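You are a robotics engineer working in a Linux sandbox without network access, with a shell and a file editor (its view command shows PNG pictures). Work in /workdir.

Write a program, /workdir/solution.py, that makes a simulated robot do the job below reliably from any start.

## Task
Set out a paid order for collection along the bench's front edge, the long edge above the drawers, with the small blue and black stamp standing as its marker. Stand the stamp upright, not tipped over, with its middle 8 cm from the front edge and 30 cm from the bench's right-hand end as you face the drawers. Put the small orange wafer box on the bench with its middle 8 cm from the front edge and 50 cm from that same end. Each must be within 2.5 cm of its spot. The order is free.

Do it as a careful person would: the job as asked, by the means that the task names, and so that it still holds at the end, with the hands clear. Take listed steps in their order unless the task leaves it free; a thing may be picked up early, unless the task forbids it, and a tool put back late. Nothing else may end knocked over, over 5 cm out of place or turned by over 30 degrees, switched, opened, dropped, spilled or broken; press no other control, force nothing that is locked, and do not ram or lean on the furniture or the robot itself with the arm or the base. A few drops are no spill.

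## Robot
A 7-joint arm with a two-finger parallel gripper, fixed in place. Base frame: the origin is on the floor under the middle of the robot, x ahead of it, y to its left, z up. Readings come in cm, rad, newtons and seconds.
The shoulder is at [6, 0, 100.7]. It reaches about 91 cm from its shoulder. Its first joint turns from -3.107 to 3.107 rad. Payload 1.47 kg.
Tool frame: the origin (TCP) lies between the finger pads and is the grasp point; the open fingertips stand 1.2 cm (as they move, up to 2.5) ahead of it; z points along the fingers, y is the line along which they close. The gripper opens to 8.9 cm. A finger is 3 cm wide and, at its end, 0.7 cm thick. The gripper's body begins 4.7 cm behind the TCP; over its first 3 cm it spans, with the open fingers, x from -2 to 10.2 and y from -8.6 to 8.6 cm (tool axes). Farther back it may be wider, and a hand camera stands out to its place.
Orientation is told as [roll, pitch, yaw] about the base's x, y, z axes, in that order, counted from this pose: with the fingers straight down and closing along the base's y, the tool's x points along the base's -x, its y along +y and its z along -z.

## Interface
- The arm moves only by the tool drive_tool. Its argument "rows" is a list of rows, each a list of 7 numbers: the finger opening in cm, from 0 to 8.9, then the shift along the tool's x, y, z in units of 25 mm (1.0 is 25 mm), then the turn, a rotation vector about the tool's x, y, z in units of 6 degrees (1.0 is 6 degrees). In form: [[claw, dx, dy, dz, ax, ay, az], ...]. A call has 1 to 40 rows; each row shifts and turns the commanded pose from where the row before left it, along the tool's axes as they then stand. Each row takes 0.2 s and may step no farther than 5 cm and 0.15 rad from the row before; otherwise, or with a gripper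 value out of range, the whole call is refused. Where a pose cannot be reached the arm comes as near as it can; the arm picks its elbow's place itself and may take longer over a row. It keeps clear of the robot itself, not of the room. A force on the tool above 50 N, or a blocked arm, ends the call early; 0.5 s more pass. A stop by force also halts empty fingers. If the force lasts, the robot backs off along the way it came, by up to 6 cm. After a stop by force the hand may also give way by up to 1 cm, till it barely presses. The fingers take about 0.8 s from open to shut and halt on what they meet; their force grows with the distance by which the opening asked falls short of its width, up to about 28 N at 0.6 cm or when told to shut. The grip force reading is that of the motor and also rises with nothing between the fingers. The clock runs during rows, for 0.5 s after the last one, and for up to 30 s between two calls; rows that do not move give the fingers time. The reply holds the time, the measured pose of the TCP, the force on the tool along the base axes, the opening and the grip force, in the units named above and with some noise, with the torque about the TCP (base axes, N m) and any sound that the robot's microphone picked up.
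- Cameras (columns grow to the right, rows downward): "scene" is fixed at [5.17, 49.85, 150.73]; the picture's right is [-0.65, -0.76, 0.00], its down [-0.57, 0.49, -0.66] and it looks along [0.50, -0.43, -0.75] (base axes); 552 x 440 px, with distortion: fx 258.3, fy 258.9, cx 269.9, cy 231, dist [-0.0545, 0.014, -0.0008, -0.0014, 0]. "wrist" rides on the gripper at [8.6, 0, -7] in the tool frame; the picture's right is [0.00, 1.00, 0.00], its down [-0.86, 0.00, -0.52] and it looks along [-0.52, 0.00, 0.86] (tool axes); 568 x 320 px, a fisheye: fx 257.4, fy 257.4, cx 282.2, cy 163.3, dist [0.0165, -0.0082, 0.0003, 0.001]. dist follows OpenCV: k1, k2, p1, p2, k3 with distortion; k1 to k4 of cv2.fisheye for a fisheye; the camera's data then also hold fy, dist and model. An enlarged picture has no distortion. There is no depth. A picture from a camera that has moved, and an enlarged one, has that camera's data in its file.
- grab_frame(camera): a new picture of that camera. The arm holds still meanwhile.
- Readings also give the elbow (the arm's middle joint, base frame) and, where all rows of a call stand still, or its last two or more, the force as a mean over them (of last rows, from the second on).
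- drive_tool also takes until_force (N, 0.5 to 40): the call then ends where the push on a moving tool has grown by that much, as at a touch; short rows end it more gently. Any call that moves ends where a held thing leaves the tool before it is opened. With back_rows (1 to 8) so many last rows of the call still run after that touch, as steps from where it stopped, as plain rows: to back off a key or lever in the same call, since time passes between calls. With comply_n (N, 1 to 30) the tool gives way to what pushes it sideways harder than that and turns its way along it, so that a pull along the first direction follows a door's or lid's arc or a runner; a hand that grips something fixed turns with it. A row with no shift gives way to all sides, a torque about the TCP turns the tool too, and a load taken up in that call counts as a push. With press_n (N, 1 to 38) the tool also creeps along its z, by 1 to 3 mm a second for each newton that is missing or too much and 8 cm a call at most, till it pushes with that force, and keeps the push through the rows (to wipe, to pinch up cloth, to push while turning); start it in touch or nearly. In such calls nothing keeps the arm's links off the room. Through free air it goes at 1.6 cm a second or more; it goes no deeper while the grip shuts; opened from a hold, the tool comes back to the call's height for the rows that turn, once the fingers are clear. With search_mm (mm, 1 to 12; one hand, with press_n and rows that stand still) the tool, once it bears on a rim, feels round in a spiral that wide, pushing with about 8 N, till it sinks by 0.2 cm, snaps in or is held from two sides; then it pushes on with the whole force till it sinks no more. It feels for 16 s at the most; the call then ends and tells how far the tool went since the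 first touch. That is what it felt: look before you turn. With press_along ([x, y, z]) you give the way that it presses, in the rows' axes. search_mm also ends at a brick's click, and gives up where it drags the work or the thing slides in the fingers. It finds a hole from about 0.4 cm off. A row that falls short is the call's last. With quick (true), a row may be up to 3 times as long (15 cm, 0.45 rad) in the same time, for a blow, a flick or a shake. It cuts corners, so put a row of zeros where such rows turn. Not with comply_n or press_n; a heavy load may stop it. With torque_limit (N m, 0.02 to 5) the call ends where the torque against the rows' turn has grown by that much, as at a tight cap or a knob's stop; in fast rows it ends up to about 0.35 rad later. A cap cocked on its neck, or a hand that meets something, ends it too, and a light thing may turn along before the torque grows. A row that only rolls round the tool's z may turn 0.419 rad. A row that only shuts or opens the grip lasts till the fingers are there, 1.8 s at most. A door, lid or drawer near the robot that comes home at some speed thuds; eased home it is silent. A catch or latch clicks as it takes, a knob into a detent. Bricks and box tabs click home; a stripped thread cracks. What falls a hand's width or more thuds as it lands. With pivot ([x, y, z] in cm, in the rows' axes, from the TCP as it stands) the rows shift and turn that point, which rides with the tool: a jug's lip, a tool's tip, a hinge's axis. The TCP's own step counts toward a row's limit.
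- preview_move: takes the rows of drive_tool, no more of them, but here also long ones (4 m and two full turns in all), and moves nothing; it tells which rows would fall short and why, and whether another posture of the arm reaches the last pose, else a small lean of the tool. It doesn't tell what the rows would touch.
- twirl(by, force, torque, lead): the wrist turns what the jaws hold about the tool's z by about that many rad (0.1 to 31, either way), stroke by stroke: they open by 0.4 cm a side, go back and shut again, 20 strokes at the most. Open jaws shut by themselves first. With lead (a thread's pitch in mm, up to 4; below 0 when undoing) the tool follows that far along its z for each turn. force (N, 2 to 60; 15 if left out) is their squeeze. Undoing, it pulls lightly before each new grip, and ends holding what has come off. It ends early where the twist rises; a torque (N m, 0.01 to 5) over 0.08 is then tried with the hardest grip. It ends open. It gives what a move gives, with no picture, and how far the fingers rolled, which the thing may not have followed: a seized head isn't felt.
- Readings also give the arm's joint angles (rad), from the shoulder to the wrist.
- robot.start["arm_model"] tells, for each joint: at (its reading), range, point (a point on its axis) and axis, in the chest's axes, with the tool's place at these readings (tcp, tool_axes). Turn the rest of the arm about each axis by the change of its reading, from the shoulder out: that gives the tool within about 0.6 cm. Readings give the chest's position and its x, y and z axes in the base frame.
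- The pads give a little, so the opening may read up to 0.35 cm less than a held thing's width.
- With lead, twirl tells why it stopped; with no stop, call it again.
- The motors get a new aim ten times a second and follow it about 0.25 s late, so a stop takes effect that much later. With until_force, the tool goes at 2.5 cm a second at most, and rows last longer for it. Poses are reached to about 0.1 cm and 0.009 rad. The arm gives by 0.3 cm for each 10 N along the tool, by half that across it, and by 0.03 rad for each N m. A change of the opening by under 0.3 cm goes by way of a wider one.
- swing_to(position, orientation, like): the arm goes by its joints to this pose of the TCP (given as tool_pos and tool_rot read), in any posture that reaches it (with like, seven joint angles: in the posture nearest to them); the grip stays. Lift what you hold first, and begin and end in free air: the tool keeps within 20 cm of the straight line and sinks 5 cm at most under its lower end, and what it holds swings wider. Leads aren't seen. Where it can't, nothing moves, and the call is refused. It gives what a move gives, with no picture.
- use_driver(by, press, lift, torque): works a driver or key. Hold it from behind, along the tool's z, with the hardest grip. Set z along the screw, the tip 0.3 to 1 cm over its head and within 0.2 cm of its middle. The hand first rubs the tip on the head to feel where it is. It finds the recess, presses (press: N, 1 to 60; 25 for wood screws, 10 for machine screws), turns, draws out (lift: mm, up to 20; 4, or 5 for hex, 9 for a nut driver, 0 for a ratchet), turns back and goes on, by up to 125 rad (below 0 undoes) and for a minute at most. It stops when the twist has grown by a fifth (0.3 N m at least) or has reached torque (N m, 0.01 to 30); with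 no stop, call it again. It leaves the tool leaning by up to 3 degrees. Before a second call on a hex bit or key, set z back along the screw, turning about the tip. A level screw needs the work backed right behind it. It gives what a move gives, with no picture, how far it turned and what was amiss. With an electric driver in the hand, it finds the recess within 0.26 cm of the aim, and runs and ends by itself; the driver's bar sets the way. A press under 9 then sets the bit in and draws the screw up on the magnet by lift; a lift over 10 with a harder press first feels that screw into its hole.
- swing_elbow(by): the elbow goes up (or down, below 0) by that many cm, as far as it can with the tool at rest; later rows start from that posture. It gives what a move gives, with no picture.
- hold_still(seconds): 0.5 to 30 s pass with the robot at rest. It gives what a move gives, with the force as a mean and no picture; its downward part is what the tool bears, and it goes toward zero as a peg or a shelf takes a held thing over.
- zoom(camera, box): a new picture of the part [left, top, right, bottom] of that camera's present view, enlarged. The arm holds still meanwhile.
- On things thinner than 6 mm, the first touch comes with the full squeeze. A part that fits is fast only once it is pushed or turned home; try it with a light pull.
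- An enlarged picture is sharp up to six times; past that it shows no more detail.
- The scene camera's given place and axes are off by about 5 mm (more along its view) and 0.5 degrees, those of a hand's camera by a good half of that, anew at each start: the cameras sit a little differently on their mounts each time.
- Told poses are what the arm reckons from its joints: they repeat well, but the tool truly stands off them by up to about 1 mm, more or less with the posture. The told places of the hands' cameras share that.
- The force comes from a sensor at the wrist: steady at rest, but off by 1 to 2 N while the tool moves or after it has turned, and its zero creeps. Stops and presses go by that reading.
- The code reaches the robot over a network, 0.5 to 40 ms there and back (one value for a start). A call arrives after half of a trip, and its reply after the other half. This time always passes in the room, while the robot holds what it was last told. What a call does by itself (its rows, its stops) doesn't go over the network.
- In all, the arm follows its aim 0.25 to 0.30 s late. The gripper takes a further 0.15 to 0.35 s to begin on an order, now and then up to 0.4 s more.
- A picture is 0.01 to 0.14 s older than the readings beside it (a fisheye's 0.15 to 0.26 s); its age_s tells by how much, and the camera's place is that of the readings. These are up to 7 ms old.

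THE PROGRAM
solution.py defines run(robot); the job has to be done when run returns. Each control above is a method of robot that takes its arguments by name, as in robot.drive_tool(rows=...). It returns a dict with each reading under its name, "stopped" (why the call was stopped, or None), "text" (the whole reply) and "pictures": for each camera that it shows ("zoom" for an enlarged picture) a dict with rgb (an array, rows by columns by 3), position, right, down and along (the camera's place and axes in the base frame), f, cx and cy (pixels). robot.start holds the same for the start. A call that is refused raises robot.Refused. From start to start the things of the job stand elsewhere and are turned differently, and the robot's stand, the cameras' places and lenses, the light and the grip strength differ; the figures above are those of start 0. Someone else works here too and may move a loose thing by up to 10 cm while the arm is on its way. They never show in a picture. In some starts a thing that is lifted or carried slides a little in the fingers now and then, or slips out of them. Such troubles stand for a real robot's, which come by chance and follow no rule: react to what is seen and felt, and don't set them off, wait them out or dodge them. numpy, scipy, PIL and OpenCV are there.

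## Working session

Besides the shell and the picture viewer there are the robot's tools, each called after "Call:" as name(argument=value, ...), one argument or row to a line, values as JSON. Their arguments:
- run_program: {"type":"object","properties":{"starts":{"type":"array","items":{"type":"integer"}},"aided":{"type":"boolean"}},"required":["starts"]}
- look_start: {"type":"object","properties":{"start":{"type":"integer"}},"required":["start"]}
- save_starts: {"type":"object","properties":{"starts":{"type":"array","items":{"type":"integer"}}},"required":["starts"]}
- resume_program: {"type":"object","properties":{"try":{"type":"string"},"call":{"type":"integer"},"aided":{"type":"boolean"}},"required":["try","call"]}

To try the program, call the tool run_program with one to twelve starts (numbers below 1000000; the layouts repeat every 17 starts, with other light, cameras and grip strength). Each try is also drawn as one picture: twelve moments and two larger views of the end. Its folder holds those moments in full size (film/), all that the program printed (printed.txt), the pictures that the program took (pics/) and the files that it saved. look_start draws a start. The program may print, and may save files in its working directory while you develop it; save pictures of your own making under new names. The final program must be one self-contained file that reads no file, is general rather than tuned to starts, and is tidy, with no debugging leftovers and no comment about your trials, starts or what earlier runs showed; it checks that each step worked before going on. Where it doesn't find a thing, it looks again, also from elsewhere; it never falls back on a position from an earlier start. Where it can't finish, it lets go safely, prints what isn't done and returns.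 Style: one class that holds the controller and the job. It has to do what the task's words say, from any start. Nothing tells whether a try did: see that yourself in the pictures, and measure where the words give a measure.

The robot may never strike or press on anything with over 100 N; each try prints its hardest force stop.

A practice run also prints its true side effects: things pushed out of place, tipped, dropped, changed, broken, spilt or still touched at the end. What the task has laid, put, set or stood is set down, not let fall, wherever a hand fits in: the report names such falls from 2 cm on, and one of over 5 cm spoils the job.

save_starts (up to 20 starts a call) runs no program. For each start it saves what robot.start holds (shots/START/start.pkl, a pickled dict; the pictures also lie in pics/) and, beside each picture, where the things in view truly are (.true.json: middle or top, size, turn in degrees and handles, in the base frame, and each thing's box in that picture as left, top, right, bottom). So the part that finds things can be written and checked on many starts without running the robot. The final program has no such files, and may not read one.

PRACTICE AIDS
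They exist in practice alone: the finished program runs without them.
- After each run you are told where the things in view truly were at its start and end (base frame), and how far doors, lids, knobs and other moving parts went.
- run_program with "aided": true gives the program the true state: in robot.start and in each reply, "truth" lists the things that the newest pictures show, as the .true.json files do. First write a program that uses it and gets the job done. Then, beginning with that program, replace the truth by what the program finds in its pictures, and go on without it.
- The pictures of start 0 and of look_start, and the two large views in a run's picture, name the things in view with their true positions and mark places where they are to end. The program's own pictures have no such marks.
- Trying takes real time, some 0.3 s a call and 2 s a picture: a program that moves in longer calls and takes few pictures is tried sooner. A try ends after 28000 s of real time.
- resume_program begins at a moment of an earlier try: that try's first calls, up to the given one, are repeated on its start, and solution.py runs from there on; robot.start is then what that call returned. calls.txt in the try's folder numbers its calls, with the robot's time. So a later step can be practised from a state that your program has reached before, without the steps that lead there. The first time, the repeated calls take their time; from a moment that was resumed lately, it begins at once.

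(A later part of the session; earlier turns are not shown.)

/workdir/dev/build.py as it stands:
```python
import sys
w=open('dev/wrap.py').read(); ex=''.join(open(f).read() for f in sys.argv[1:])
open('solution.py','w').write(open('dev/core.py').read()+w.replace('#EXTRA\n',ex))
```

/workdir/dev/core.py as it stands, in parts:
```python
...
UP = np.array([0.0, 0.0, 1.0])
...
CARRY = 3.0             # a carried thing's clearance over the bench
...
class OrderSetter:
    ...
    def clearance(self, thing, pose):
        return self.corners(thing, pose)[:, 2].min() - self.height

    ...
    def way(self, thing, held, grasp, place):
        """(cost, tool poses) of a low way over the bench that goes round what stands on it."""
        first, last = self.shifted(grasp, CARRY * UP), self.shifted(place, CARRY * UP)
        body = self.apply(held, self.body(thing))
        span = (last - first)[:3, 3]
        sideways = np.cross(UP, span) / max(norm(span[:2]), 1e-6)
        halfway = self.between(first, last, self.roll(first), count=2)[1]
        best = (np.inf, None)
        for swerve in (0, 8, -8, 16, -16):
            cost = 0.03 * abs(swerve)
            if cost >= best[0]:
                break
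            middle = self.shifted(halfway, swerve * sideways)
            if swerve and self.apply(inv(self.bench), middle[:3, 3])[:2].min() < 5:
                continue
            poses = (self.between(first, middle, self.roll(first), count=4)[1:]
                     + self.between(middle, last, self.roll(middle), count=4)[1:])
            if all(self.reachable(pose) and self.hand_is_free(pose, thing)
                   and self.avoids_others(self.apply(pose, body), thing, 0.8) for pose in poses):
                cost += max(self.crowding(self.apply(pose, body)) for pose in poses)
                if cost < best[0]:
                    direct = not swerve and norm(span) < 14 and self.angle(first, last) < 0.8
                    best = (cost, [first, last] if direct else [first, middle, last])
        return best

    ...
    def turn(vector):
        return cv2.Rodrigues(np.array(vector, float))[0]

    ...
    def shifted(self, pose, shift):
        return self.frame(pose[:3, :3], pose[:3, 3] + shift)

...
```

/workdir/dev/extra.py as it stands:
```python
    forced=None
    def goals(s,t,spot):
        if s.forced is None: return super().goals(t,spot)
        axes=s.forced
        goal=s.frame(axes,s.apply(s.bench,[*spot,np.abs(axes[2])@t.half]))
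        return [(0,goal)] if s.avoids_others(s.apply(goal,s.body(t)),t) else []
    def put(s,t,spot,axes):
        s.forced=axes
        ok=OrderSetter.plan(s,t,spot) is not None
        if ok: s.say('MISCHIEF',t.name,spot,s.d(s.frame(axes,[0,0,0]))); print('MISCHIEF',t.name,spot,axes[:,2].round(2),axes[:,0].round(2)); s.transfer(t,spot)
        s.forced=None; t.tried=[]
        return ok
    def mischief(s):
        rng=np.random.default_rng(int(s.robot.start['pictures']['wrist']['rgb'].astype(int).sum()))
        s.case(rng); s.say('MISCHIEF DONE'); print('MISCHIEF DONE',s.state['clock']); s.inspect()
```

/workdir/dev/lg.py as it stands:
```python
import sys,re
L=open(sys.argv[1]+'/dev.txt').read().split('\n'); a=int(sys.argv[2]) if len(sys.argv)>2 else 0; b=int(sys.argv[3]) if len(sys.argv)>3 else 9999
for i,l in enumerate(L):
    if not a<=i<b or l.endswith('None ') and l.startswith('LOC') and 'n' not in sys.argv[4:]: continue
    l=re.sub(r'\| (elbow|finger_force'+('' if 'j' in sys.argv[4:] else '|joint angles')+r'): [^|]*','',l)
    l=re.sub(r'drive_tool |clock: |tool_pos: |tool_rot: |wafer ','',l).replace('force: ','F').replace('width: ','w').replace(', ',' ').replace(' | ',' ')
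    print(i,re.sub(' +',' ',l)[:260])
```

```bash
cd /workdir && for s in 1 3 5 8 9 12; do echo "== $s"; python dev/lg.py runs/008_start$s | sed -n '/MISCHIEF DONE/,$p' | grep -E 'LOC.*stamp' | head -1 | cut -c1-200; done; python dev/lg.py runs/008_start3 | sed -n '/BENCH/,/FELT/p' | cut -c1-200;  python dev/lg.py runs/008_start3 | grep -B9 'MISCHIEF DONE' | cut -c1-200
```

```text
== 1
67 LOC 16 stamp None [([68.1 -7.2 83.6] -158.0 0)]
== 3
62 LOC 14 stamp [69.78 0.99 83.63] yaw 46 z [0. 0. 1.] [([70.2 1.5 83.6] -135.0 0)]
== 5
64 LOC 15 stamp [ 69.88 -11.8 83.63] yaw 28 z [0. 0. 1.] [([69.3 -12.2 83.6] -151.0 0)]
== 8
64 LOC 15 stamp [60.94 -8.33 83.67] yaw -63 z [0. 0. 1.] [([60.6 -8.5 83.6] 118.0 0)]
== 9
60 LOC 13 stamp [67.39 -1.93 83.69] yaw -76 z [0. 0. 1.] [([67.3 -1.9 83.6] -77.0 0)]
== 12
61 LOC 14 stamp [67.39 -8.97 83.57] yaw -32 z [0. 0. 1.] [([67.4 -9.1 83.6] 147.0 0)]
16 BENCH [ 58.9 -17.07 79.99] yaw -0 z [0. 0. 1.]
17  21.8 [64.94 -1.15 95.26] [0.001 -0.002 3.135] F[2.1 2.2 3.2] w8.88 
18 LOC 5 box [72.9 24.45 81.49] yaw 90 z [0. 0. 1.] [([73.1 24.5 81.5] -90.0 0)]
19 LOC 5 stamp None [([78.2 8.5 83.6] -90.0 0)]
20  27.7 [64.94 -1.17 83.2] [0.002 -0.002 -3.14] F[0.1 0.0 0.0] w8.88 
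21  30.2 [64.9 -1.14 81.23] [0.002 -0.002 -3.14] F[-0.2 0.1 0.5] w8.88 stopped in row 10: the force on the tool changed by as much as was asked; the commanded pose now lies on the row's line as far al
22  32.0 [64.9 -1.16 87.23] [0.002 -0.002 -3.14] F[-0.1 -0.1 0.1] w8.88 
23  33.5 [64.86 -1.15 93.18] [0.002 -0.002 -3.14] F[0.0 -0.1 0.0] w8.88 
24 FELT 80.03 -0.03999999999999204
50  61.7 [67.01 20.97 109.94] [0.0 0.579 3.137] F[0.5 -0.6 -0.6] w8.88 
51 LOC 13 box [72.58 24.34 81.53] yaw 90 z [0. 0. 1.] [([73.1 24.5 81.5] -90.0 0)]
52 LOC 13 stamp [73.08 -2.43 83.63] yaw 45 z [0. 0. 1.] [([73.4 -2.1 83.6] -135.0 0)]
53  64.8 [72.58 -5.62 100.46] [0.0 0.0 2.356] F[0.0 -0.2 -0.3] w8.88 
54  66.5 [72.6 -5.63 100.47] [0.0 0.0 2.353] F[0.2 0.2 0.1] w2.44 
55  68.6 [76.66 -6.1 88.42] [0.0 0.0 2.353] F[0.1 0.0 0.0] w2.44 
56  71.2 [72.01 -1.34 88.44] [0.0 0.0 2.353] F[-0.1 -0.2 -0.1] w2.44 
57  72.9 [71.97 -1.31 100.47] [0.0 0.0 2.353] F[0.2 0.1 0.3] w2.44 
58  74.9 [71.93 -1.26 100.38] [0.0 0.0 2.353] F[0.3 0.1 0.0] w8.88 
59 MISCHIEF DONE
```

```bash
cd /workdir && cat > dev/case_tip.py <<'E'
    def case(s,rng):
        t=s.things[1]; h=rng.uniform(0,2*np.pi); broad=rng.random()<0.75
        spot=np.array([rng.uniform(8,14),rng.uniform(16,26)]).round(1)
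        print('want heading',np.degrees(h).round(),broad)
        ax=lambda tilt,f: s.turn(h*UP)@s.turn([0,tilt,0])@s.turn((np.pi/2*broad+np.pi*f)*UP)
        any(s.put(t,spot,ax(tilt,f)) for tilt in (1.1,0.9,0.75) for f in (0,1))
E
python dev/build.py dev/extra.py dev/case_tip.py
```

```text
(no output)
```

Call:
run_program(
  starts=[1,3,5,8,11,14],
  aided=true,
)

```text
start 1: the program ran to its end; ended at 173 s after 109 calls; force stops 0; side effects: none; picture: runs/009_start1/film.png
truly, at the start (base frame, cm): self-inking stamp middle [78.9, -18.7, 83.6], turned -90.0 degrees; bench corner top [69.0, 10.0, 80.0], turned -90.0 degrees; wafer box middle [62.6, 14.0, 81.5], turned -90.0 degrees
truly, at the end (base frame, cm): self-inking stamp middle [67.4, 3.1, 83.6], turned -90.0 degrees; bench corner top [69.0, 10.0, 80.0], turned -90.0 degrees; wafer box middle [67.1, 22.9, 81.5], turned -90.0 degrees; loose canister lid middle [90.3, 5.5, 80.6], turned -82.0 degrees; black strap middle [90.6, 18.7, 80.4], its own corners [[97.1, 18.8, 80.1], [95.9, 21.5, 80.1], [87.2, 22.4, 80.3], [89.9, 22.2, 80.5]], 90% lying open; small black cloth middle [93.3, 22.7, 80.2], its own corners [[89.5, 25.4, 80.1], [91.4, 18.9, 80.5], [97.2, 19.9, 80.3], [95.2, 26.6, 80.3]], 100% lying open; sponge middle [100.0, 13.6, 81.2]
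truly, parts that move: second tool cabinet drawer slides from 0 (shut) to 455 (open) mm: 0 at the start, 0 to 0 on the way, 0 at the end
bench [ 59.15 -26.91  80.31] 0.26
felt 80.02
want heading 292.0 True
MISCHIEF stamp [12.8 16.7] [ 0.33 -0.83  0.45] [ 0.93  0.37 -0.  ]
MISCHIEF DONE 65.0
The stamp was not where the hand aimed; aiming again.
The wafer box is set out, 0.4 cm from its spot.
The stamp is set out, 0.1 cm from its spot.

start 3: the program ran to its end; ended at 159 s after 101 calls; force stops 0; side effects: none; picture: runs/009_start3/film.png
truly, at the start (base frame, cm): self-inking stamp middle [78.2, 8.5, 83.6], turned -90.0 degrees; bench corner top [69.0, 20.0, 80.0], turned -90.0 degrees; wafer box middle [73.1, 24.5, 81.5], turned -90.0 degrees
truly, at the end (base frame, cm): self-inking stamp middle [66.7, 13.1, 83.6], turned -89.0 degrees; bench corner top [69.0, 20.0, 80.0], turned -90.0 degrees; wafer box middle [66.7, 33.2, 81.5], turned -91.0 degrees; loose canister lid middle [90.3, 15.5, 80.6], turned -82.0 degrees; black strap middle [90.6, 28.6, 80.4], its own corners [[97.1, 28.8, 80.1], [95.9, 31.5, 80.1], [87.2, 32.4, 80.3], [90.0, 32.2, 80.5]], 90% lying open; small black cloth middle [93.3, 32.7, 80.2], its own corners [[89.5, 35.4, 80.1], [91.4, 28.9, 80.5], [97.2, 29.9, 80.3], [95.2, 36.6, 80.3]], 100% lying open; sponge middle [100.0, 23.6, 81.2]
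truly, parts that move: second tool cabinet drawer slides from 0 (shut) to 455 (open) mm: 0 at the start, 0 to 0 on the way, 0 at the end; third tool cabinet drawer slides from 0 (shut) to 455 (open) mm: 0 at the start, 0 to 0 on the way, 0 at the end
bench [ 58.9  -17.08  80.05] -0.09
felt 80.04
want heading 135.0 True
MISCHIEF stamp [10.9 18.9] [-0.63  0.63  0.45] [-0.71 -0.7  -0.  ]
The stamp slipped or was stopped on the way; setting it down.
MISCHIEF DONE 60.5
The wafer box was not where the hand aimed; aiming again.
The wafer box is no longer seen to be held; taking it anew.
The wafer box is set out, 0.7 cm from its spot.
The stamp is set out, 0.8 cm from its spot.

start 5: the program ran to its end; ended at 133 s after 89 calls; force stops 0; side effects: none; picture: runs/009_start5/film.png
truly, at the start (base frame, cm): self-inking stamp middle [71.5, -10.5, 83.6], turned -90.0 degrees; bench corner top [64.0, 10.0, 80.0], turned -90.0 degrees; wafer box middle [69.8, 25.9, 81.5], turned -90.0 degrees
truly, at the end (base frame, cm): self-inking stamp middle [63.2, 3.8, 83.6], turned 91.0 degrees; bench corner top [64.0, 10.0, 80.0], turned -90.0 degrees; wafer box middle [63.1, 23.5, 81.5], turned -90.0 degrees; loose canister lid middle [85.3, 5.5, 80.6], turned -82.0 degrees; black strap middle [85.6, 18.6, 80.4], its own corners [[92.1, 18.8, 80.1], [90.9, 21.5, 80.1], [82.2, 22.4, 80.3], [85.0, 22.2, 80.5]], 90% lying open; small black cloth middle [88.3, 22.7, 80.2], its own corners [[84.5, 25.4, 80.1], [86.4, 18.9, 80.5], [92.2, 19.9, 80.3], [90.2, 26.6, 80.3]], 100% lying open; sponge middle [95.0, 13.6, 81.2]; bucket lid middle [77.2, 52.8, 98.1], turned -90.0 degrees
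bench [ 55.18 -26.13  80.74] 0.01
felt 80.04
want heading 299.0 False
MISCHIEF stamp [ 9.  16.6] [ 0.44 -0.78  0.45] [ 0.22 -0.4  -0.89]
The stamp slipped or was stopped on the way; setting it down.
MISCHIEF DONE 67.7
The wafer box is set out, 0.8 cm from its spot.
The stamp is set out, 0.7 cm from its spot.

start 8: the program ran to its end; ended at 125 s after 83 calls; force stops 0; side effects: none; picture: runs/009_start8/film.png
truly, at the start (base frame, cm): self-inking stamp middle [66.3, -10.0, 83.6], turned -90.0 degrees; bench corner top [59.0, 10.0, 80.0], turned -90.0 degrees; wafer box middle [62.7, 15.5, 81.5], turned -90.0 degrees
truly, at the end (base frame, cm): self-inking stamp middle [57.7, 3.4, 83.6], turned -91.0 degrees; bench corner top [59.0, 10.0, 80.0], turned -90.0 degrees; wafer box middle [57.8, 23.2, 81.5], turned -90.0 degrees; loose canister lid middle [80.3, 5.5, 80.6], turned -82.0 degrees; black strap middle [80.6, 18.6, 80.4], its own corners [[87.1, 18.8, 80.1], [85.9, 21.5, 80.1], [77.2, 22.4, 80.3], [80.0, 22.2, 80.5]], 90% lying open; small black cloth middle [83.3, 22.7, 80.2], its own corners [[79.5, 25.4, 80.1], [81.4, 18.9, 80.5], [87.2, 19.9, 80.3], [85.2, 26.6, 80.3]], 100% lying open; sponge middle [90.0, 13.6, 81.2]
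truly, parts that move: second tool cabinet drawer slides from 0 (shut) to 455 (open) mm: 0 at the start, 0 to 0 on the way, 0 at the end
bench [ 49.66 -26.52  79.73] -0.0
felt 80.06
want heading 208.0 True
MISCHIEF stamp [11.1 16.1] [-0.79 -0.42  0.45] [ 0.47 -0.88 -0.  ]
The stamp slipped or was stopped on the way; setting it down.
MISCHIEF DONE 54.1
The wafer box was not where the hand aimed; aiming again.
The wafer box is set out, 0.5 cm from its spot.
The stamp is set out, 0.3 cm from its spot.

start 11: the program ran to its end; ended at 283 s after 182 calls; force stops 0; side effects: none; picture: runs/009_start11/film.png
truly, at the start (base frame, cm): self-inking stamp middle [69.0, -7.2, 83.6], turned -90.0 degrees; bench corner top [64.0, 15.0, 80.0], turned -90.0 degrees; wafer box middle [70.6, 26.1, 81.5], turned -90.0 degrees
truly, at the end (base frame, cm): self-inking stamp middle [62.5, 8.2, 83.6], turned -91.0 degrees; bench corner top [64.0, 15.0, 80.0], turned -90.0 degrees; wafer box middle [62.8, 28.1, 81.5], turned -91.0 degrees; loose canister lid middle [85.3, 10.5, 80.6], turned -82.0 degrees; black strap middle [85.6, 23.6, 80.4], its own corners [[92.1, 23.8, 80.1], [90.9, 26.5, 80.1], [82.2, 27.4, 80.3], [85.0, 27.2, 80.5]], 90% lying open; small black cloth middle [88.3, 27.7, 80.2], its own corners [[84.5, 30.4, 80.1], [86.4, 23.9, 80.5], [92.2, 24.9, 80.3], [90.2, 31.6, 80.3]], 100% lying open; sponge middle [95.0, 18.6, 81.2]
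truly, parts that move: second tool cabinet drawer slides from 0 (shut) to 455 (open) mm: 0 at the start, 0 to 0 on the way, 0 at the end; third tool cabinet drawer slides from 0 (shut) to 455 (open) mm: 0 at the start, 0 to 0 on the way, 0 at the end
bench [ 54.6  -21.84  80.58] -0.0
felt 80.11
want heading 56.0 True
MISCHIEF stamp [13.3 25.7] [0.5  0.74 0.45] [-0.82  0.57 -0.  ]
MISCHIEF DONE 74.0
The stamp slipped or was stopped on the way; setting it down.
The stamp slipped or was stopped on the way; setting it down.
The stamp slipped or was stopped on the way; setting it down.
The wafer box is set out, 0.5 cm from its spot.
The stamp is set out, 0.1 cm from its spot.

start 14: the program ran to its end; ended at 312 s after 191 calls; force stops 0; side effects: none; picture: runs/009_start14/film.png
truly, at the start (base frame, cm): self-inking stamp middle [68.0, -5.1, 83.6], turned -90.0 degrees; bench corner top [64.0, 10.0, 80.0], turned -90.0 degrees; wafer box middle [65.9, 16.3, 81.5], turned -90.0 degrees
truly, at the end (base frame, cm): self-inking stamp middle [63.1, 3.4, 83.6], turned -105.0 degrees; bench corner top [64.0, 10.0, 80.0], turned -90.0 degrees; wafer box middle [62.4, 23.4, 81.5], turned -90.0 degrees; loose canister lid middle [85.3, 5.5, 80.6], turned -82.0 degrees; black strap middle [85.6, 18.6, 80.4], its own corners [[92.1, 18.8, 80.1], [90.9, 21.5, 80.1], [82.2, 22.4, 80.3], [85.0, 22.2, 80.5]], 90% lying open; small black cloth middle [88.3, 22.7, 80.2], its own corners [[84.5, 25.4, 80.1], [86.4, 18.9, 80.5], [92.2, 19.9, 80.3], [90.2, 26.6, 80.3]], 100% lying open; sponge middle [95.0, 13.6, 81.2]
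truly, parts that move: top tool cabinet drawer slides from 0 (shut) to 455 (open) mm: 0 at the start, 0 to 0 on the way, 0 at the end; second tool cabinet drawer slides from 0 (shut) to 455 (open) mm: 0 at the start, 0 to 0 on the way, 0 at the end
bench [ 54.23 -26.59  80.23] -0.16
felt 79.99
want heading 221.0 True
MISCHIEF stamp [ 9. 26.] [-0.68 -0.58  0.45] [ 0.65 -0.76 -0.  ]
MISCHIEF DONE 64.0
The stamp slipped or was stopped on the way; setting it down.
The stamp slipped or was stopped on the way; setting it down.
The stamp is no longer seen to be held; taking it anew.
The stamp slipped or was stopped on the way; setting it down.
The stamp slipped or was stopped on the way; setting it down.
The stamp slipped or was stopped on the way; setting it down.
The wafer box is set out, 0.1 cm from its spot.
The stamp is set out, 0.8 cm from its spot.
```

```bash
cd /workdir && for s in 1 3 5 8; do echo "== $s"; python dev/lg.py runs/009_start$s | sed -n '/MISCHIEF DONE/,$p' | grep -E 'LOC.*stamp' | head -1 | cut -c1-200; done; for s in 11 14; do echo "== $s"; python dev/lg.py runs/009_start$s | sed -n '/MISCHIEF DONE/,$p' | grep -E 'TRK.*stamp|PLAN stamp|w(0|1|2|4|5|7)\.' | awk '{k=$0; sub(/^[0-9]+ /,"",k); if(k ~ /^PLAN/){p=$0; next} if(p!=""){print p; p=""} print}' | cut -c1-190; done
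```

```text
== 1
55 LOC 14 stamp [ 72.55 -13.05 81.72] yaw 35 z [ 0.58 -0.82 0. ] [([72.8 -12.5 81.7] -159.0 90)]
== 3
53 LOC 13 stamp [73.87 4.41 83.64] yaw -26 z [0. 0. 1.] [([74.2 4.6 83.6] -26.0 0)]
== 5
62 LOC 15 stamp [69.79 -7.06 83.64] yaw 10 z [0. 0. 1.] [([69.1 -7.4 83.6] 10.0 0)]
== 8
51 LOC 12 stamp [66.43 -9.97 83.66] yaw 88 z [0. 0. 1.] [([66.0 -10.0 83.6] -90.0 0)]
== 11
68  91.0 [70.47 26.38 83.15] [-0.002 0.436 -1.569] F[0.1 0.4 2.7] w5.92 
69  92.2 [70.37 26.33 86.0] [-0.002 0.436 -1.569] F[-0.2 0.1 -0.9] w5.92 
71  94.7 [62.64 28.18 86.07] [-0.002 0.438 -1.578] F[0.0 0.5 -0.8] w5.88 
73  96.3 [62.82 28.31 85.15] [0.009 0.431 -1.572] F[-0.1 -0.2 -0.6] w5.88 
74  97.9 [62.84 28.31 84.36] [0.009 0.429 -1.574] F[0.2 0.0 0.2] w5.88 stopped in row 6: the force on the tool changed by as much as was asked; the commanded pose now lies on the row's line 
76  99.3 [62.84 28.3 84.35] [0.009 0.428 -1.574] F[0.0 0.1 0.1] w5.88 stopped in row 3: the force on the tool changed by as much as was asked; the commanded pose now lies on the row's line a
87 PLAN stamp [ 8. 30.] cost 3.62 w 6.2 grasp [69.54 6.15 82.61] yaw 56 z [ 0. 0. -1.] last [62.16 9.05 85.61] yaw 116 z [ 0. -0. -1.] n 3 0.1s
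92 TRK 24 stamp [68.91 5.38 81.63] yaw 146 z [0.56 0.83 0. ] [([69.0 5.2 81.7] -34.0 90)]
95 TRK 25 stamp [68.78 5.36 84.61] yaw 146 z [ 0.56 0.83 -0. ] [([68.9 5.2 84.6] -34.0 90)]
97 TRK 26 stamp [65.61 6.54 84.61] yaw 176 z [0.07 1. 0. ] [([65.7 6.5 84.6] -4.0 90)]
99 TRK 27 stamp [62.49 8.02 84.62] yaw -154 z [-0.44 0.9 0.01] [([62.6 8.0 84.7] 26.0 90)]
102 TRK 28 stamp [62.66 8.08 81.68] yaw -153 z [-0.45 0.89 -0.06] [([62.8 8.1 81.7] 26.0 91)]
114 PLAN stamp [ 8. 30.] cost 1.40 w 6.2 grasp [61.96 9.34 83.09] yaw 118 z [ 0.27 -0.51 -0.82] last [61.32 8.16 87.71] yaw -0 z [ 0.82 -0. -0.57] n 3 0.1s
119 TRK 32 stamp [62.67 8. 81.69] yaw -152 z [-0.46 0.89 0.01] [([62.7 8.1 81.7] 26.0 90)]
122 TRK 33 stamp [62.56 7.9 84.65] yaw -152 z [-0.46 0.89 0. ] [([62.6 8.0 84.7] 27.0 90)]
124 TRK 34 stamp [62.63 7.83 85.19] yaw 147 z [0.06 0.86 0.51] [([62.5 7.7 85.3] -34.0 60)]
139 PLAN stamp [ 8. 30.] cost 3.64 w 6.2 grasp [65.13 8.58 82.61] yaw 58 z [ 0. 0. -1.] last [62.13 9.04 85.61] yaw 118 z [ 0. -0. -1.] n 3 0.1s
144 TRK 39 stamp [64.47 7.73 81.4 ] yaw 148 z [0.53 0.85 0. ] [([64.6 7.6 81.7] -32.0 90)]
147 TRK 40 stamp [64.4 7.74 84.51] yaw 148 z [ 0.52 0.85 -0.07] [([64.5 7.6 84.8] -32.0 90)]
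149 TRK 41 stamp [63.45 7.68 84.4 ] yaw 178 z [ 0.03 1. -0.07] [([63.6 7.7 84.7] -2.0 90)]
151 TRK 42 stamp [62.43 8.01 84.4 ] yaw -152 z [-0.47 0.88 -0.06] [([62.7 8.0 84.7] 28.0 90)]
154 TRK 43 stamp [62.63 8.16 81.39] yaw -152 z [-0.47 0.88 0. ] [([62.9 8.2 81.7] 28.0 87)]
166 PLAN stamp [ 8. 30.] cost 1.44 w 6.2 grasp [62. 9.44 83.09] yaw 119 z [ 0.28 -0.5 -0.82] last [61.32 8.16 87.71] yaw -0 z [ 0.82 -0. -0.57] n 3 0.1s
171 TRK 47 stamp [62.65 8.15 81.36] yaw -151 z [-0.48 0.88 -0. ] [([62.8 8.3 81.7] 28.0 90)]
174 TRK 48 stamp [62.58 8.06 84.48] yaw -151 z [-0.48 0.88 -0.06] [([62.7 8.3 84.7] 28.0 90)]
176 TRK 49 stamp [62.96 8.09 85.01] yaw 147 z [0.04 0.86 0.51] [([62.8 8.0 85.4] -33.0 60)]
191 PLAN stamp [ 8. 30.] cost 1.86 w 6.2 grasp [65.13 8.88 83.06] yaw -95 z [-0.06 -0.7 -0.71] last [61.53 7.53 87.71] yaw -150 z [ 0.61 0.35 -0.71] n 3 0.1s
196 TRK 54 stamp [65.19 8.27 82.03] yaw 175 z [ 0.08 1. -0. ] [([65.0 8.2 81.7] -5.0 90)]
199 TRK 55 stamp [65.4 8.29 85.73] yaw 175 z [0.08 0.99 0.14] [([65.1 8.1 84.6] -5.0 90)]
201 TRK 56 stamp [64.06 8.1 85.78] yaw 148 z [0.13 0.76 0.64] [([63.9 8.1 85.6] -33.0 50)]
204 TRK 57 stamp [64.04 7.91 83.71] yaw 138 z [0.04 0.05 1. ] [([64.1 8.2 83.7] -43.0 2)]
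219 PLAN stamp [ 8. 30.] cost 0.37 w 3.4 grasp [64.38 8.15 84.71] yaw -43 z [ 0. 0. -1.] last [62.6 8.16 87.71] yaw -90 z [ 0. 0. -1.] n 3 0.0s
224 TRK 62 stamp [64.3 8.43 83.65] yaw -43 z [ 0. -0. 1.] [([64.1 8.2 83.6] -43.0 0)]
227 TRK 63 stamp [64.38 8.41 86.91] yaw -42 z [-0.01 -0. 1. ] [([64.2 8.3 86.7] -43.0 0)]
229 TRK 64 stamp [63.55 8.38 86.73] yaw -66 z [-0.01 -0. 1. ] [([63.4 8.3 86.6] -67.0 0)]
231 TRK 65 stamp [62.74 8.32 86.82] yaw -89 z [-0. 0.01 1. ] [([62.6 8.4 86.7] -90.0 0)]
234 TRK 66 stamp [62.64 8.17 83.74] yaw -90 z [0. 0.01 1. ] [([62.5 8.2 83.6] -91.0 0)]
== 14
70  85.7 [65.82 16.38 82.76] [0.002 0.173 -1.572] F[0.0 0.2 -0.4] w5.88 
71  86.9 [65.88 16.34 85.68] [-0.002 0.178 -1.583] F[0.3 0.2 -0.7] w5.88 
73  89.3 [62.35 23.36 85.69] [0.004 0.175 -1.569] F[0.3 0.1 -0.7] w5.88 
75  91.2 [62.3 23.48 84.42] [0.006 0.174 -1.574] F[-0.3 -0.3 -0.5] w5.88 
76  93.6 [62.33 23.52 82.77] [0.004 0.173 -1.574] F[0.7 0.1 0.1] w5.88 stopped in row 9: the force on the tool changed by as much as was asked; the commanded pose now lies on the row's line 
78  95.0 [62.33 23.52 82.77] [0.004 0.173 -1.574] F[-0.2 -0.2 0.5] w5.88 stopped in row 3: the force on the tool changed by as much as was asked; the commanded pose now lies on the row's lin
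89 PLAN stamp [ 8. 30.] cost 1.43 w 6.2 grasp [61.11 -2.45 82.97] yaw -139 z [ 0.43 0.38 -0.82] last [61.04 3.39 87.59] yaw -0 z [ 0.82 -0. -0.57] n 3 0.1s
94 TRK 25 stamp [62.06 -1.58 81.43] yaw -49 z [-0.75 -0.66 0. ] [([61.9 -1.9 81.7] 131.0 90)]
97 TRK 26 stamp [61.97 -1.46 84.48] yaw -49 z [-0.75 -0.66 0.01] [([61.8 -1.8 84.8] 131.0 90)]
99 TRK 27 stamp [62.39 1.04 85.16] yaw 22 z [-0.12 -0.88 0.46] [([62.2 0.8 85.6] -159.0 64)]
114 PLAN stamp [ 8. 30.] cost 1.38 w 6.2 grasp [64.09 -0.35 82.97] yaw -92 z [ 0.02 0.57 -0.82] last [61.04 3.39 87.59] yaw -0 z [ 0.82 -0. -0.57] n 3 0.1s
119 TRK 32 stamp [64.05 0.9 81.43] yaw -2 z [-0.04 -1. -0.01] [([64.2 0.6 81.7] 178.0 90)]
122 TRK 33 stamp [64.11 1.08 84.5 ] yaw -2 z [-0.04 -1. 0.01] [([64.2 0.7 84.8] 178.0 90)]
124 TRK 34 stamp [63.42 2.33 84.97] yaw 47 z [ 0.25 -0.79 0.56] [([63.3 2.1 85.5] -133.0 57)]
139 PLAN stamp [ 8. 30.] cost 1.95 w 6.2 grasp [65.92 -0.61 83.44] yaw -48 z [-0.25 0.52 -0.81] last [60.57 3.39 87.59] yaw -0 z [ 0.82 -0. -0.57] n 3 0.2s
144 TRK 39 stamp [65.15 0.54 81.49] yaw 36 z [ 0.59 -0.81 -0.01] [([65.4 0.3 81.7] -143.0 90)]
146  180.7 [65.97 -0.58 86.44] [-0.161 -0.602 2.3] F[0.1 0.1 0.0] w5.6 
147  181.7 [65.96 -0.65 86.17] [-0.161 -0.602 2.293] F[0.2 -0.1 0.0] w0.0 stopped in row 3: the held thing left the tool; the commanded pose is now the measured one
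161 PLAN stamp [ 8. 30.] cost 3.60 w 6.2 grasp [68.37 1.91 82.49] yaw -52 z [ 0. 0. -1.] last [61.94 2.46 85.49] yaw -112 z [-0. -0. -1.] n 3 0.1s
166 TRK 44 stamp [67.63 2.87 81.29] yaw 38 z [ 0.61 -0.79 0. ] [([67.8 2.8 81.7] -142.0 90)]
169 TRK 45 stamp [67.67 2.69 84.32] yaw 38 z [ 0.61 -0.79 -0. ] [([67.8 2.7 84.7] -142.0 90)]
171 TRK 46 stamp [64.87 3.18 84.47] yaw 8 z [ 0.14 -0.99 0.01] [([65.0 3.2 84.7] -172.0 90)]
173 TRK 47 stamp [62.32 3.49 84.53] yaw -22 z [-0.37 -0.92 -0.06] [([62.4 3.4 84.8] 158.0 90)]
176 TRK 48 stamp [62.34 3.4 81.38] yaw -23 z [-0.39 -0.92 0. ] [([62.4 3.3 81.7] 157.0 87)]
188 PLAN stamp [ 8. 30.] cost 1.42 w 6.2 grasp [61.88 2.2 82.97] yaw -113 z [ 0.23 0.53 -0.82] last [61.04 3.39 87.59] yaw -0 z [ 0.82 -0. -0.57] n 3 0.0s
193 TRK 52 stamp [62.37 3.47 81.44] yaw -23 z [-0.39 -0.92 -0.01] [([62.3 3.1 81.7] 157.0 90)]
196 TRK 53 stamp [62.35 3.72 84.56] yaw -23 z [-0.39 -0.92 -0.05] [([62.3 3.3 84.7] 157.0 90)]
198 TRK 54 stamp [62.55 3.58 85.07] yaw 36 z [ 0.08 -0.85 0.52] [([62.4 3.4 85.5] -144.0 59)]
213 PLAN stamp [ 8. 30.] cost 1.35 w 6.2 grasp [64.27 1.24 82.97] yaw -86 z [-0.04 0.57 -0.82] last [61.04 3.39 87.59] yaw -0 z [ 0.82 -0. -0.57] n 3 0.1s
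218 TRK 59 stamp [64.14 2.6 81.43] yaw 4 z [ 0.08 -1. -0. ] [([64.3 2.3 81.7] -175.0 90)]
221 TRK 60 stamp [64.12 2.75 84.31] yaw 5 z [ 0.09 -1. 0.01] [([64.3 2.4 84.6] -175.0 90)]
223 TRK 61 stamp [63.49 3.23 84.84] yaw 50 z [ 0.3 -0.76 0.58] [([63.4 3.0 85.4] -130.0 55)]
226 TRK 62 stamp [63.38 3.13 81.53] yaw 36 z [ 0.58 -0.81 -0.01] [([63.6 3.0 81.8] -144.0 92)]
238 PLAN stamp [ 8. 30.] cost 1.30 w 6.2 grasp [64.12 2.23 82.97] yaw -54 z [-0.34 0.46 -0.82] last [61.04 3.39 87.59] yaw -0 z [ 0.82 -0. -0.57] n 3 0.1s
243 TRK 66 stamp [63.31 3.18 81.4 ] yaw 36 z [ 0.59 -0.81 -0. ] [([63.6 3.0 81.7] -144.0 90)]
246 TRK 67 stamp [63.24 3.17 84.37] yaw 36 z [ 0.59 -0.81 0. ] [([63.6 2.9 84.6] -144.0 90)]
248 TRK 68 stamp [63.15 3.42 84.91] yaw 66 z [ 0.52 -0.55 0.65] [([63.2 3.3 85.4] -115.0 50)]
251 TRK 69 stamp [63.23 3.26 83.37] yaw 75 z [ 0.06 -0.02 1. ] [([63.2 3.4 83.7] -105.0 1)]
```

```bash
cd /workdir && cat > /tmp/e.py <<'E'
import sys; sys.path.insert(0,'dev'); from ed import ed
ed(('''        best = (np.inf, None)
        for swerve''','''        halfway = self.shifted(halfway, (CARRY - self.clearance(thing, halfway @ held)) * UP)
        best = (np.inf, None)
        for swerve'''))
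E
python /tmp/e.py && python dev/build.py dev/extra.py dev/case_tip.py
```

```text
(no output)
```

Call:
run_program(
  starts=[11,14,0,7,13],
  aided=true,
)

```text
start 11: the program ran to its end; ended at 222 s after 134 calls; force stops 0; side effects: none; picture: runs/010_start11/film.png
truly, at the start (base frame, cm): self-inking stamp middle [69.0, -7.2, 83.6], turned -90.0 degrees; bench corner top [64.0, 15.0, 80.0], turned -90.0 degrees; wafer box middle [70.6, 26.1, 81.5], turned -90.0 degrees
truly, at the end (base frame, cm): self-inking stamp middle [62.8, 8.5, 83.6], turned -60.0 degrees; bench corner top [64.0, 15.0, 80.0], turned -90.0 degrees; wafer box middle [62.5, 28.3, 81.5], turned -91.0 degrees; loose canister lid middle [85.3, 10.5, 80.6], turned -82.0 degrees; black strap middle [85.6, 23.6, 80.4], its own corners [[92.1, 23.8, 80.1], [90.9, 26.5, 80.1], [82.2, 27.4, 80.3], [85.0, 27.2, 80.5]], 90% lying open; small black cloth middle [88.3, 27.7, 80.2], its own corners [[84.5, 30.4, 80.1], [86.4, 23.9, 80.5], [92.2, 24.9, 80.3], [90.2, 31.6, 80.3]], 100% lying open; sponge middle [95.0, 18.6, 81.2]
truly, parts that move: second tool cabinet drawer slides from 0 (shut) to 455 (open) mm: 0 at the start, 0 to 0 on the way, 0 at the end; third tool cabinet drawer slides from 0 (shut) to 455 (open) mm: 0 at the start, 0 to 0 on the way, 0 at the end
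bench [ 54.61 -21.7   80.55] 0.0
felt 80.12
want heading 56.0 True
MISCHIEF stamp [13.3 25.7] [0.5  0.74 0.45] [-0.82  0.57 -0.  ]
The stamp is no longer seen to be held; taking it anew.
MISCHIEF DONE 69.9
The wafer box is no longer seen to be held; taking it anew.
The stamp was not where the hand aimed; aiming again.
The stamp was not where the hand aimed; aiming again.
The wafer box is set out, 0.1 cm from its spot.
The stamp is set out, 0.4 cm from its spot.

start 14: the program ran to its end; ended at 119 s after 75 calls; force stops 0; side effects: none; picture: runs/010_start14/film.png
truly, at the start (base frame, cm): self-inking stamp middle [68.0, -5.1, 83.6], turned -90.0 degrees; bench corner top [64.0, 10.0, 80.0], turned -90.0 degrees; wafer box middle [65.9, 16.3, 81.5], turned -90.0 degrees
truly, at the end (base frame, cm): self-inking stamp middle [62.4, 3.4, 83.6], turned -89.0 degrees; bench corner top [64.0, 10.0, 80.0], turned -90.0 degrees; wafer box middle [62.4, 23.5, 81.5], turned -90.0 degrees; loose canister lid middle [85.3, 5.5, 80.6], turned -82.0 degrees; black strap middle [85.6, 18.6, 80.4], its own corners [[92.1, 18.8, 80.1], [90.9, 21.5, 80.1], [82.2, 22.4, 80.3], [85.0, 22.2, 80.5]], 90% lying open; small black cloth middle [88.3, 22.7, 80.2], its own corners [[84.5, 25.4, 80.1], [86.4, 18.9, 80.5], [92.2, 19.9, 80.3], [90.2, 26.6, 80.3]], 100% lying open; sponge middle [95.0, 13.6, 81.2]
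truly, parts that move: top tool cabinet drawer slides from 0 (shut) to 455 (open) mm: 0 at the start, 0 to 0 on the way, 0 at the end; second tool cabinet drawer slides from 0 (shut) to 455 (open) mm: 0 at the start, 0 to 0 on the way, 0 at the end
bench [ 54.38 -26.61  80.23] -0.0
felt 80.02
want heading 221.0 True
MISCHIEF stamp [ 9. 26.] [-0.68 -0.58  0.45] [ 0.65 -0.76 -0.  ]
The stamp slipped or was stopped on the way; setting it down.
MISCHIEF DONE 57.5
The wafer box is set out, 0.1 cm from its spot.
The stamp is set out, 0.2 cm from its spot.

start 0: the program ran to its end; ended at 160 s after 102 calls; force stops 0; side effects: none; picture: runs/010_start0/film.png
truly, at the start (base frame, cm): self-inking stamp middle [72.0, -1.2, 83.6], turned -90.0 degrees; bench corner top [64.0, 15.0, 80.0], turned -90.0 degrees; wafer box middle [68.9, 22.7, 81.5], turned -90.0 degrees
truly, at the end (base frame, cm): self-inking stamp middle [61.5, 8.5, 83.6], turned -91.0 degrees; bench corner top [64.0, 15.0, 80.0], turned -90.0 degrees; wafer box middle [62.0, 28.4, 81.5], turned -90.0 degrees; loose canister lid middle [85.3, 10.5, 80.6], turned -82.0 degrees; black strap middle [85.6, 23.6, 80.4], its own corners [[92.1, 23.8, 80.1], [90.9, 26.5, 80.1], [82.2, 27.4, 80.3], [85.0, 27.2, 80.5]], 90% lying open; small black cloth middle [88.3, 27.7, 80.2], its own corners [[84.5, 30.4, 80.1], [86.4, 23.9, 80.5], [92.2, 24.9, 80.3], [90.2, 31.6, 80.3]], 100% lying open; sponge middle [95.0, 18.6, 81.2]
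truly, parts that move: second tool cabinet drawer slides from 0 (shut) to 455 (open) mm: 0 at the start, 0 to 0 on the way, 0 at the end; third tool cabinet drawer slides from 0 (shut) to 455 (open) mm: 0 at the start, 0 to 0 on the way, 0 at the end
bench [ 54.1  -21.58  80.14] -0.15
felt 80.09
want heading 68.0 True
MISCHIEF stamp [13.9 20.7] [0.34 0.82 0.45] [-0.92  0.38 -0.  ]
The stamp is no longer seen to be held; taking it anew.
MISCHIEF DONE 53.8
The wafer box was not where the hand aimed; aiming again.
The wafer box is set out, 0.3 cm from its spot.
The stamp is set out, 0.8 cm from its spot.

start 7: the program ran to its end; ended at 137 s after 85 calls; force stops 0; side effects: none; picture: runs/010_start7/film.png
truly, at the start (base frame, cm): self-inking stamp middle [76.1, -19.8, 83.6], turned -90.0 degrees; bench corner top [69.0, 10.0, 80.0], turned -90.0 degrees; wafer box middle [62.1, 14.5, 81.5], turned -90.0 degrees
truly, at the end (base frame, cm): self-inking stamp middle [67.7, 3.2, 83.6], turned -90.0 degrees; bench corner top [69.0, 10.0, 80.0], turned -90.0 degrees; wafer box middle [67.6, 23.1, 81.5], turned -90.0 degrees; loose canister lid middle [90.3, 5.5, 80.6], turned -82.0 degrees; black strap middle [90.6, 18.7, 80.4], its own corners [[97.1, 18.8, 80.1], [95.9, 21.5, 80.1], [87.2, 22.4, 80.3], [89.9, 22.2, 80.5]], 90% lying open; small black cloth middle [93.3, 22.7, 80.2], its own corners [[89.5, 25.4, 80.1], [91.4, 18.9, 80.5], [97.2, 19.9, 80.3], [95.2, 26.6, 80.3]], 100% lying open; sponge middle [100.0, 13.6, 81.2]
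truly, parts that move: top tool cabinet drawer slides from 0 (shut) to 455 (open) mm: 0 at the start, 0 to 0 on the way, 0 at the end; second tool cabinet drawer slides from 0 (shut) to 455 (open) mm: 0 at the start, 0 to 0 on the way, 0 at the end
bench [ 59.42 -26.68  79.86] 0.29
felt 80.03
want heading 27.0 True
MISCHIEF stamp [ 8.9 21.7] [0.8  0.4  0.45] [ 0.45 -0.89  0.  ]
MISCHIEF DONE 36.1
The stamp slipped or was stopped on the way; setting it down.
The wafer box is set out, 0.6 cm from its spot.
The stamp is set out, 0.7 cm from its spot.

start 13: the program ran to its end; ended at 144 s after 93 calls; force stops 0; side effects: none; picture: runs/010_start13/film.png
truly, at the start (base frame, cm): self-inking stamp middle [73.4, -1.8, 83.6], turned -90.0 degrees; bench corner top [64.0, 20.0, 80.0], turned -90.0 degrees; wafer box middle [56.3, 36.5, 81.5], turned -90.0 degrees
truly, at the end (base frame, cm): self-inking stamp middle [62.5, 13.4, 83.6], turned -90.0 degrees; bench corner top [64.0, 20.0, 80.0], turned -90.0 degrees; wafer box middle [62.2, 33.6, 81.5], turned -90.0 degrees; loose canister lid middle [85.3, 15.5, 80.6], turned -82.0 degrees
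truly, parts that move: second tool cabinet drawer slides from 0 (shut) to 455 (open) mm: 0 at the start, 0 to 0 on the way, 0 at the end
bench [ 54.04 -16.57  80.32] -0.17
felt 80.09
want heading 111.0 True
MISCHIEF stamp [13.7 24. ] [-0.32  0.83  0.45] [-0.93 -0.36 -0.  ]
MISCHIEF DONE 63.8
The wafer box was not where the hand aimed; aiming again.
The wafer box is set out, 0.4 cm from its spot.
The stamp is set out, 0.5 cm from its spot.
```

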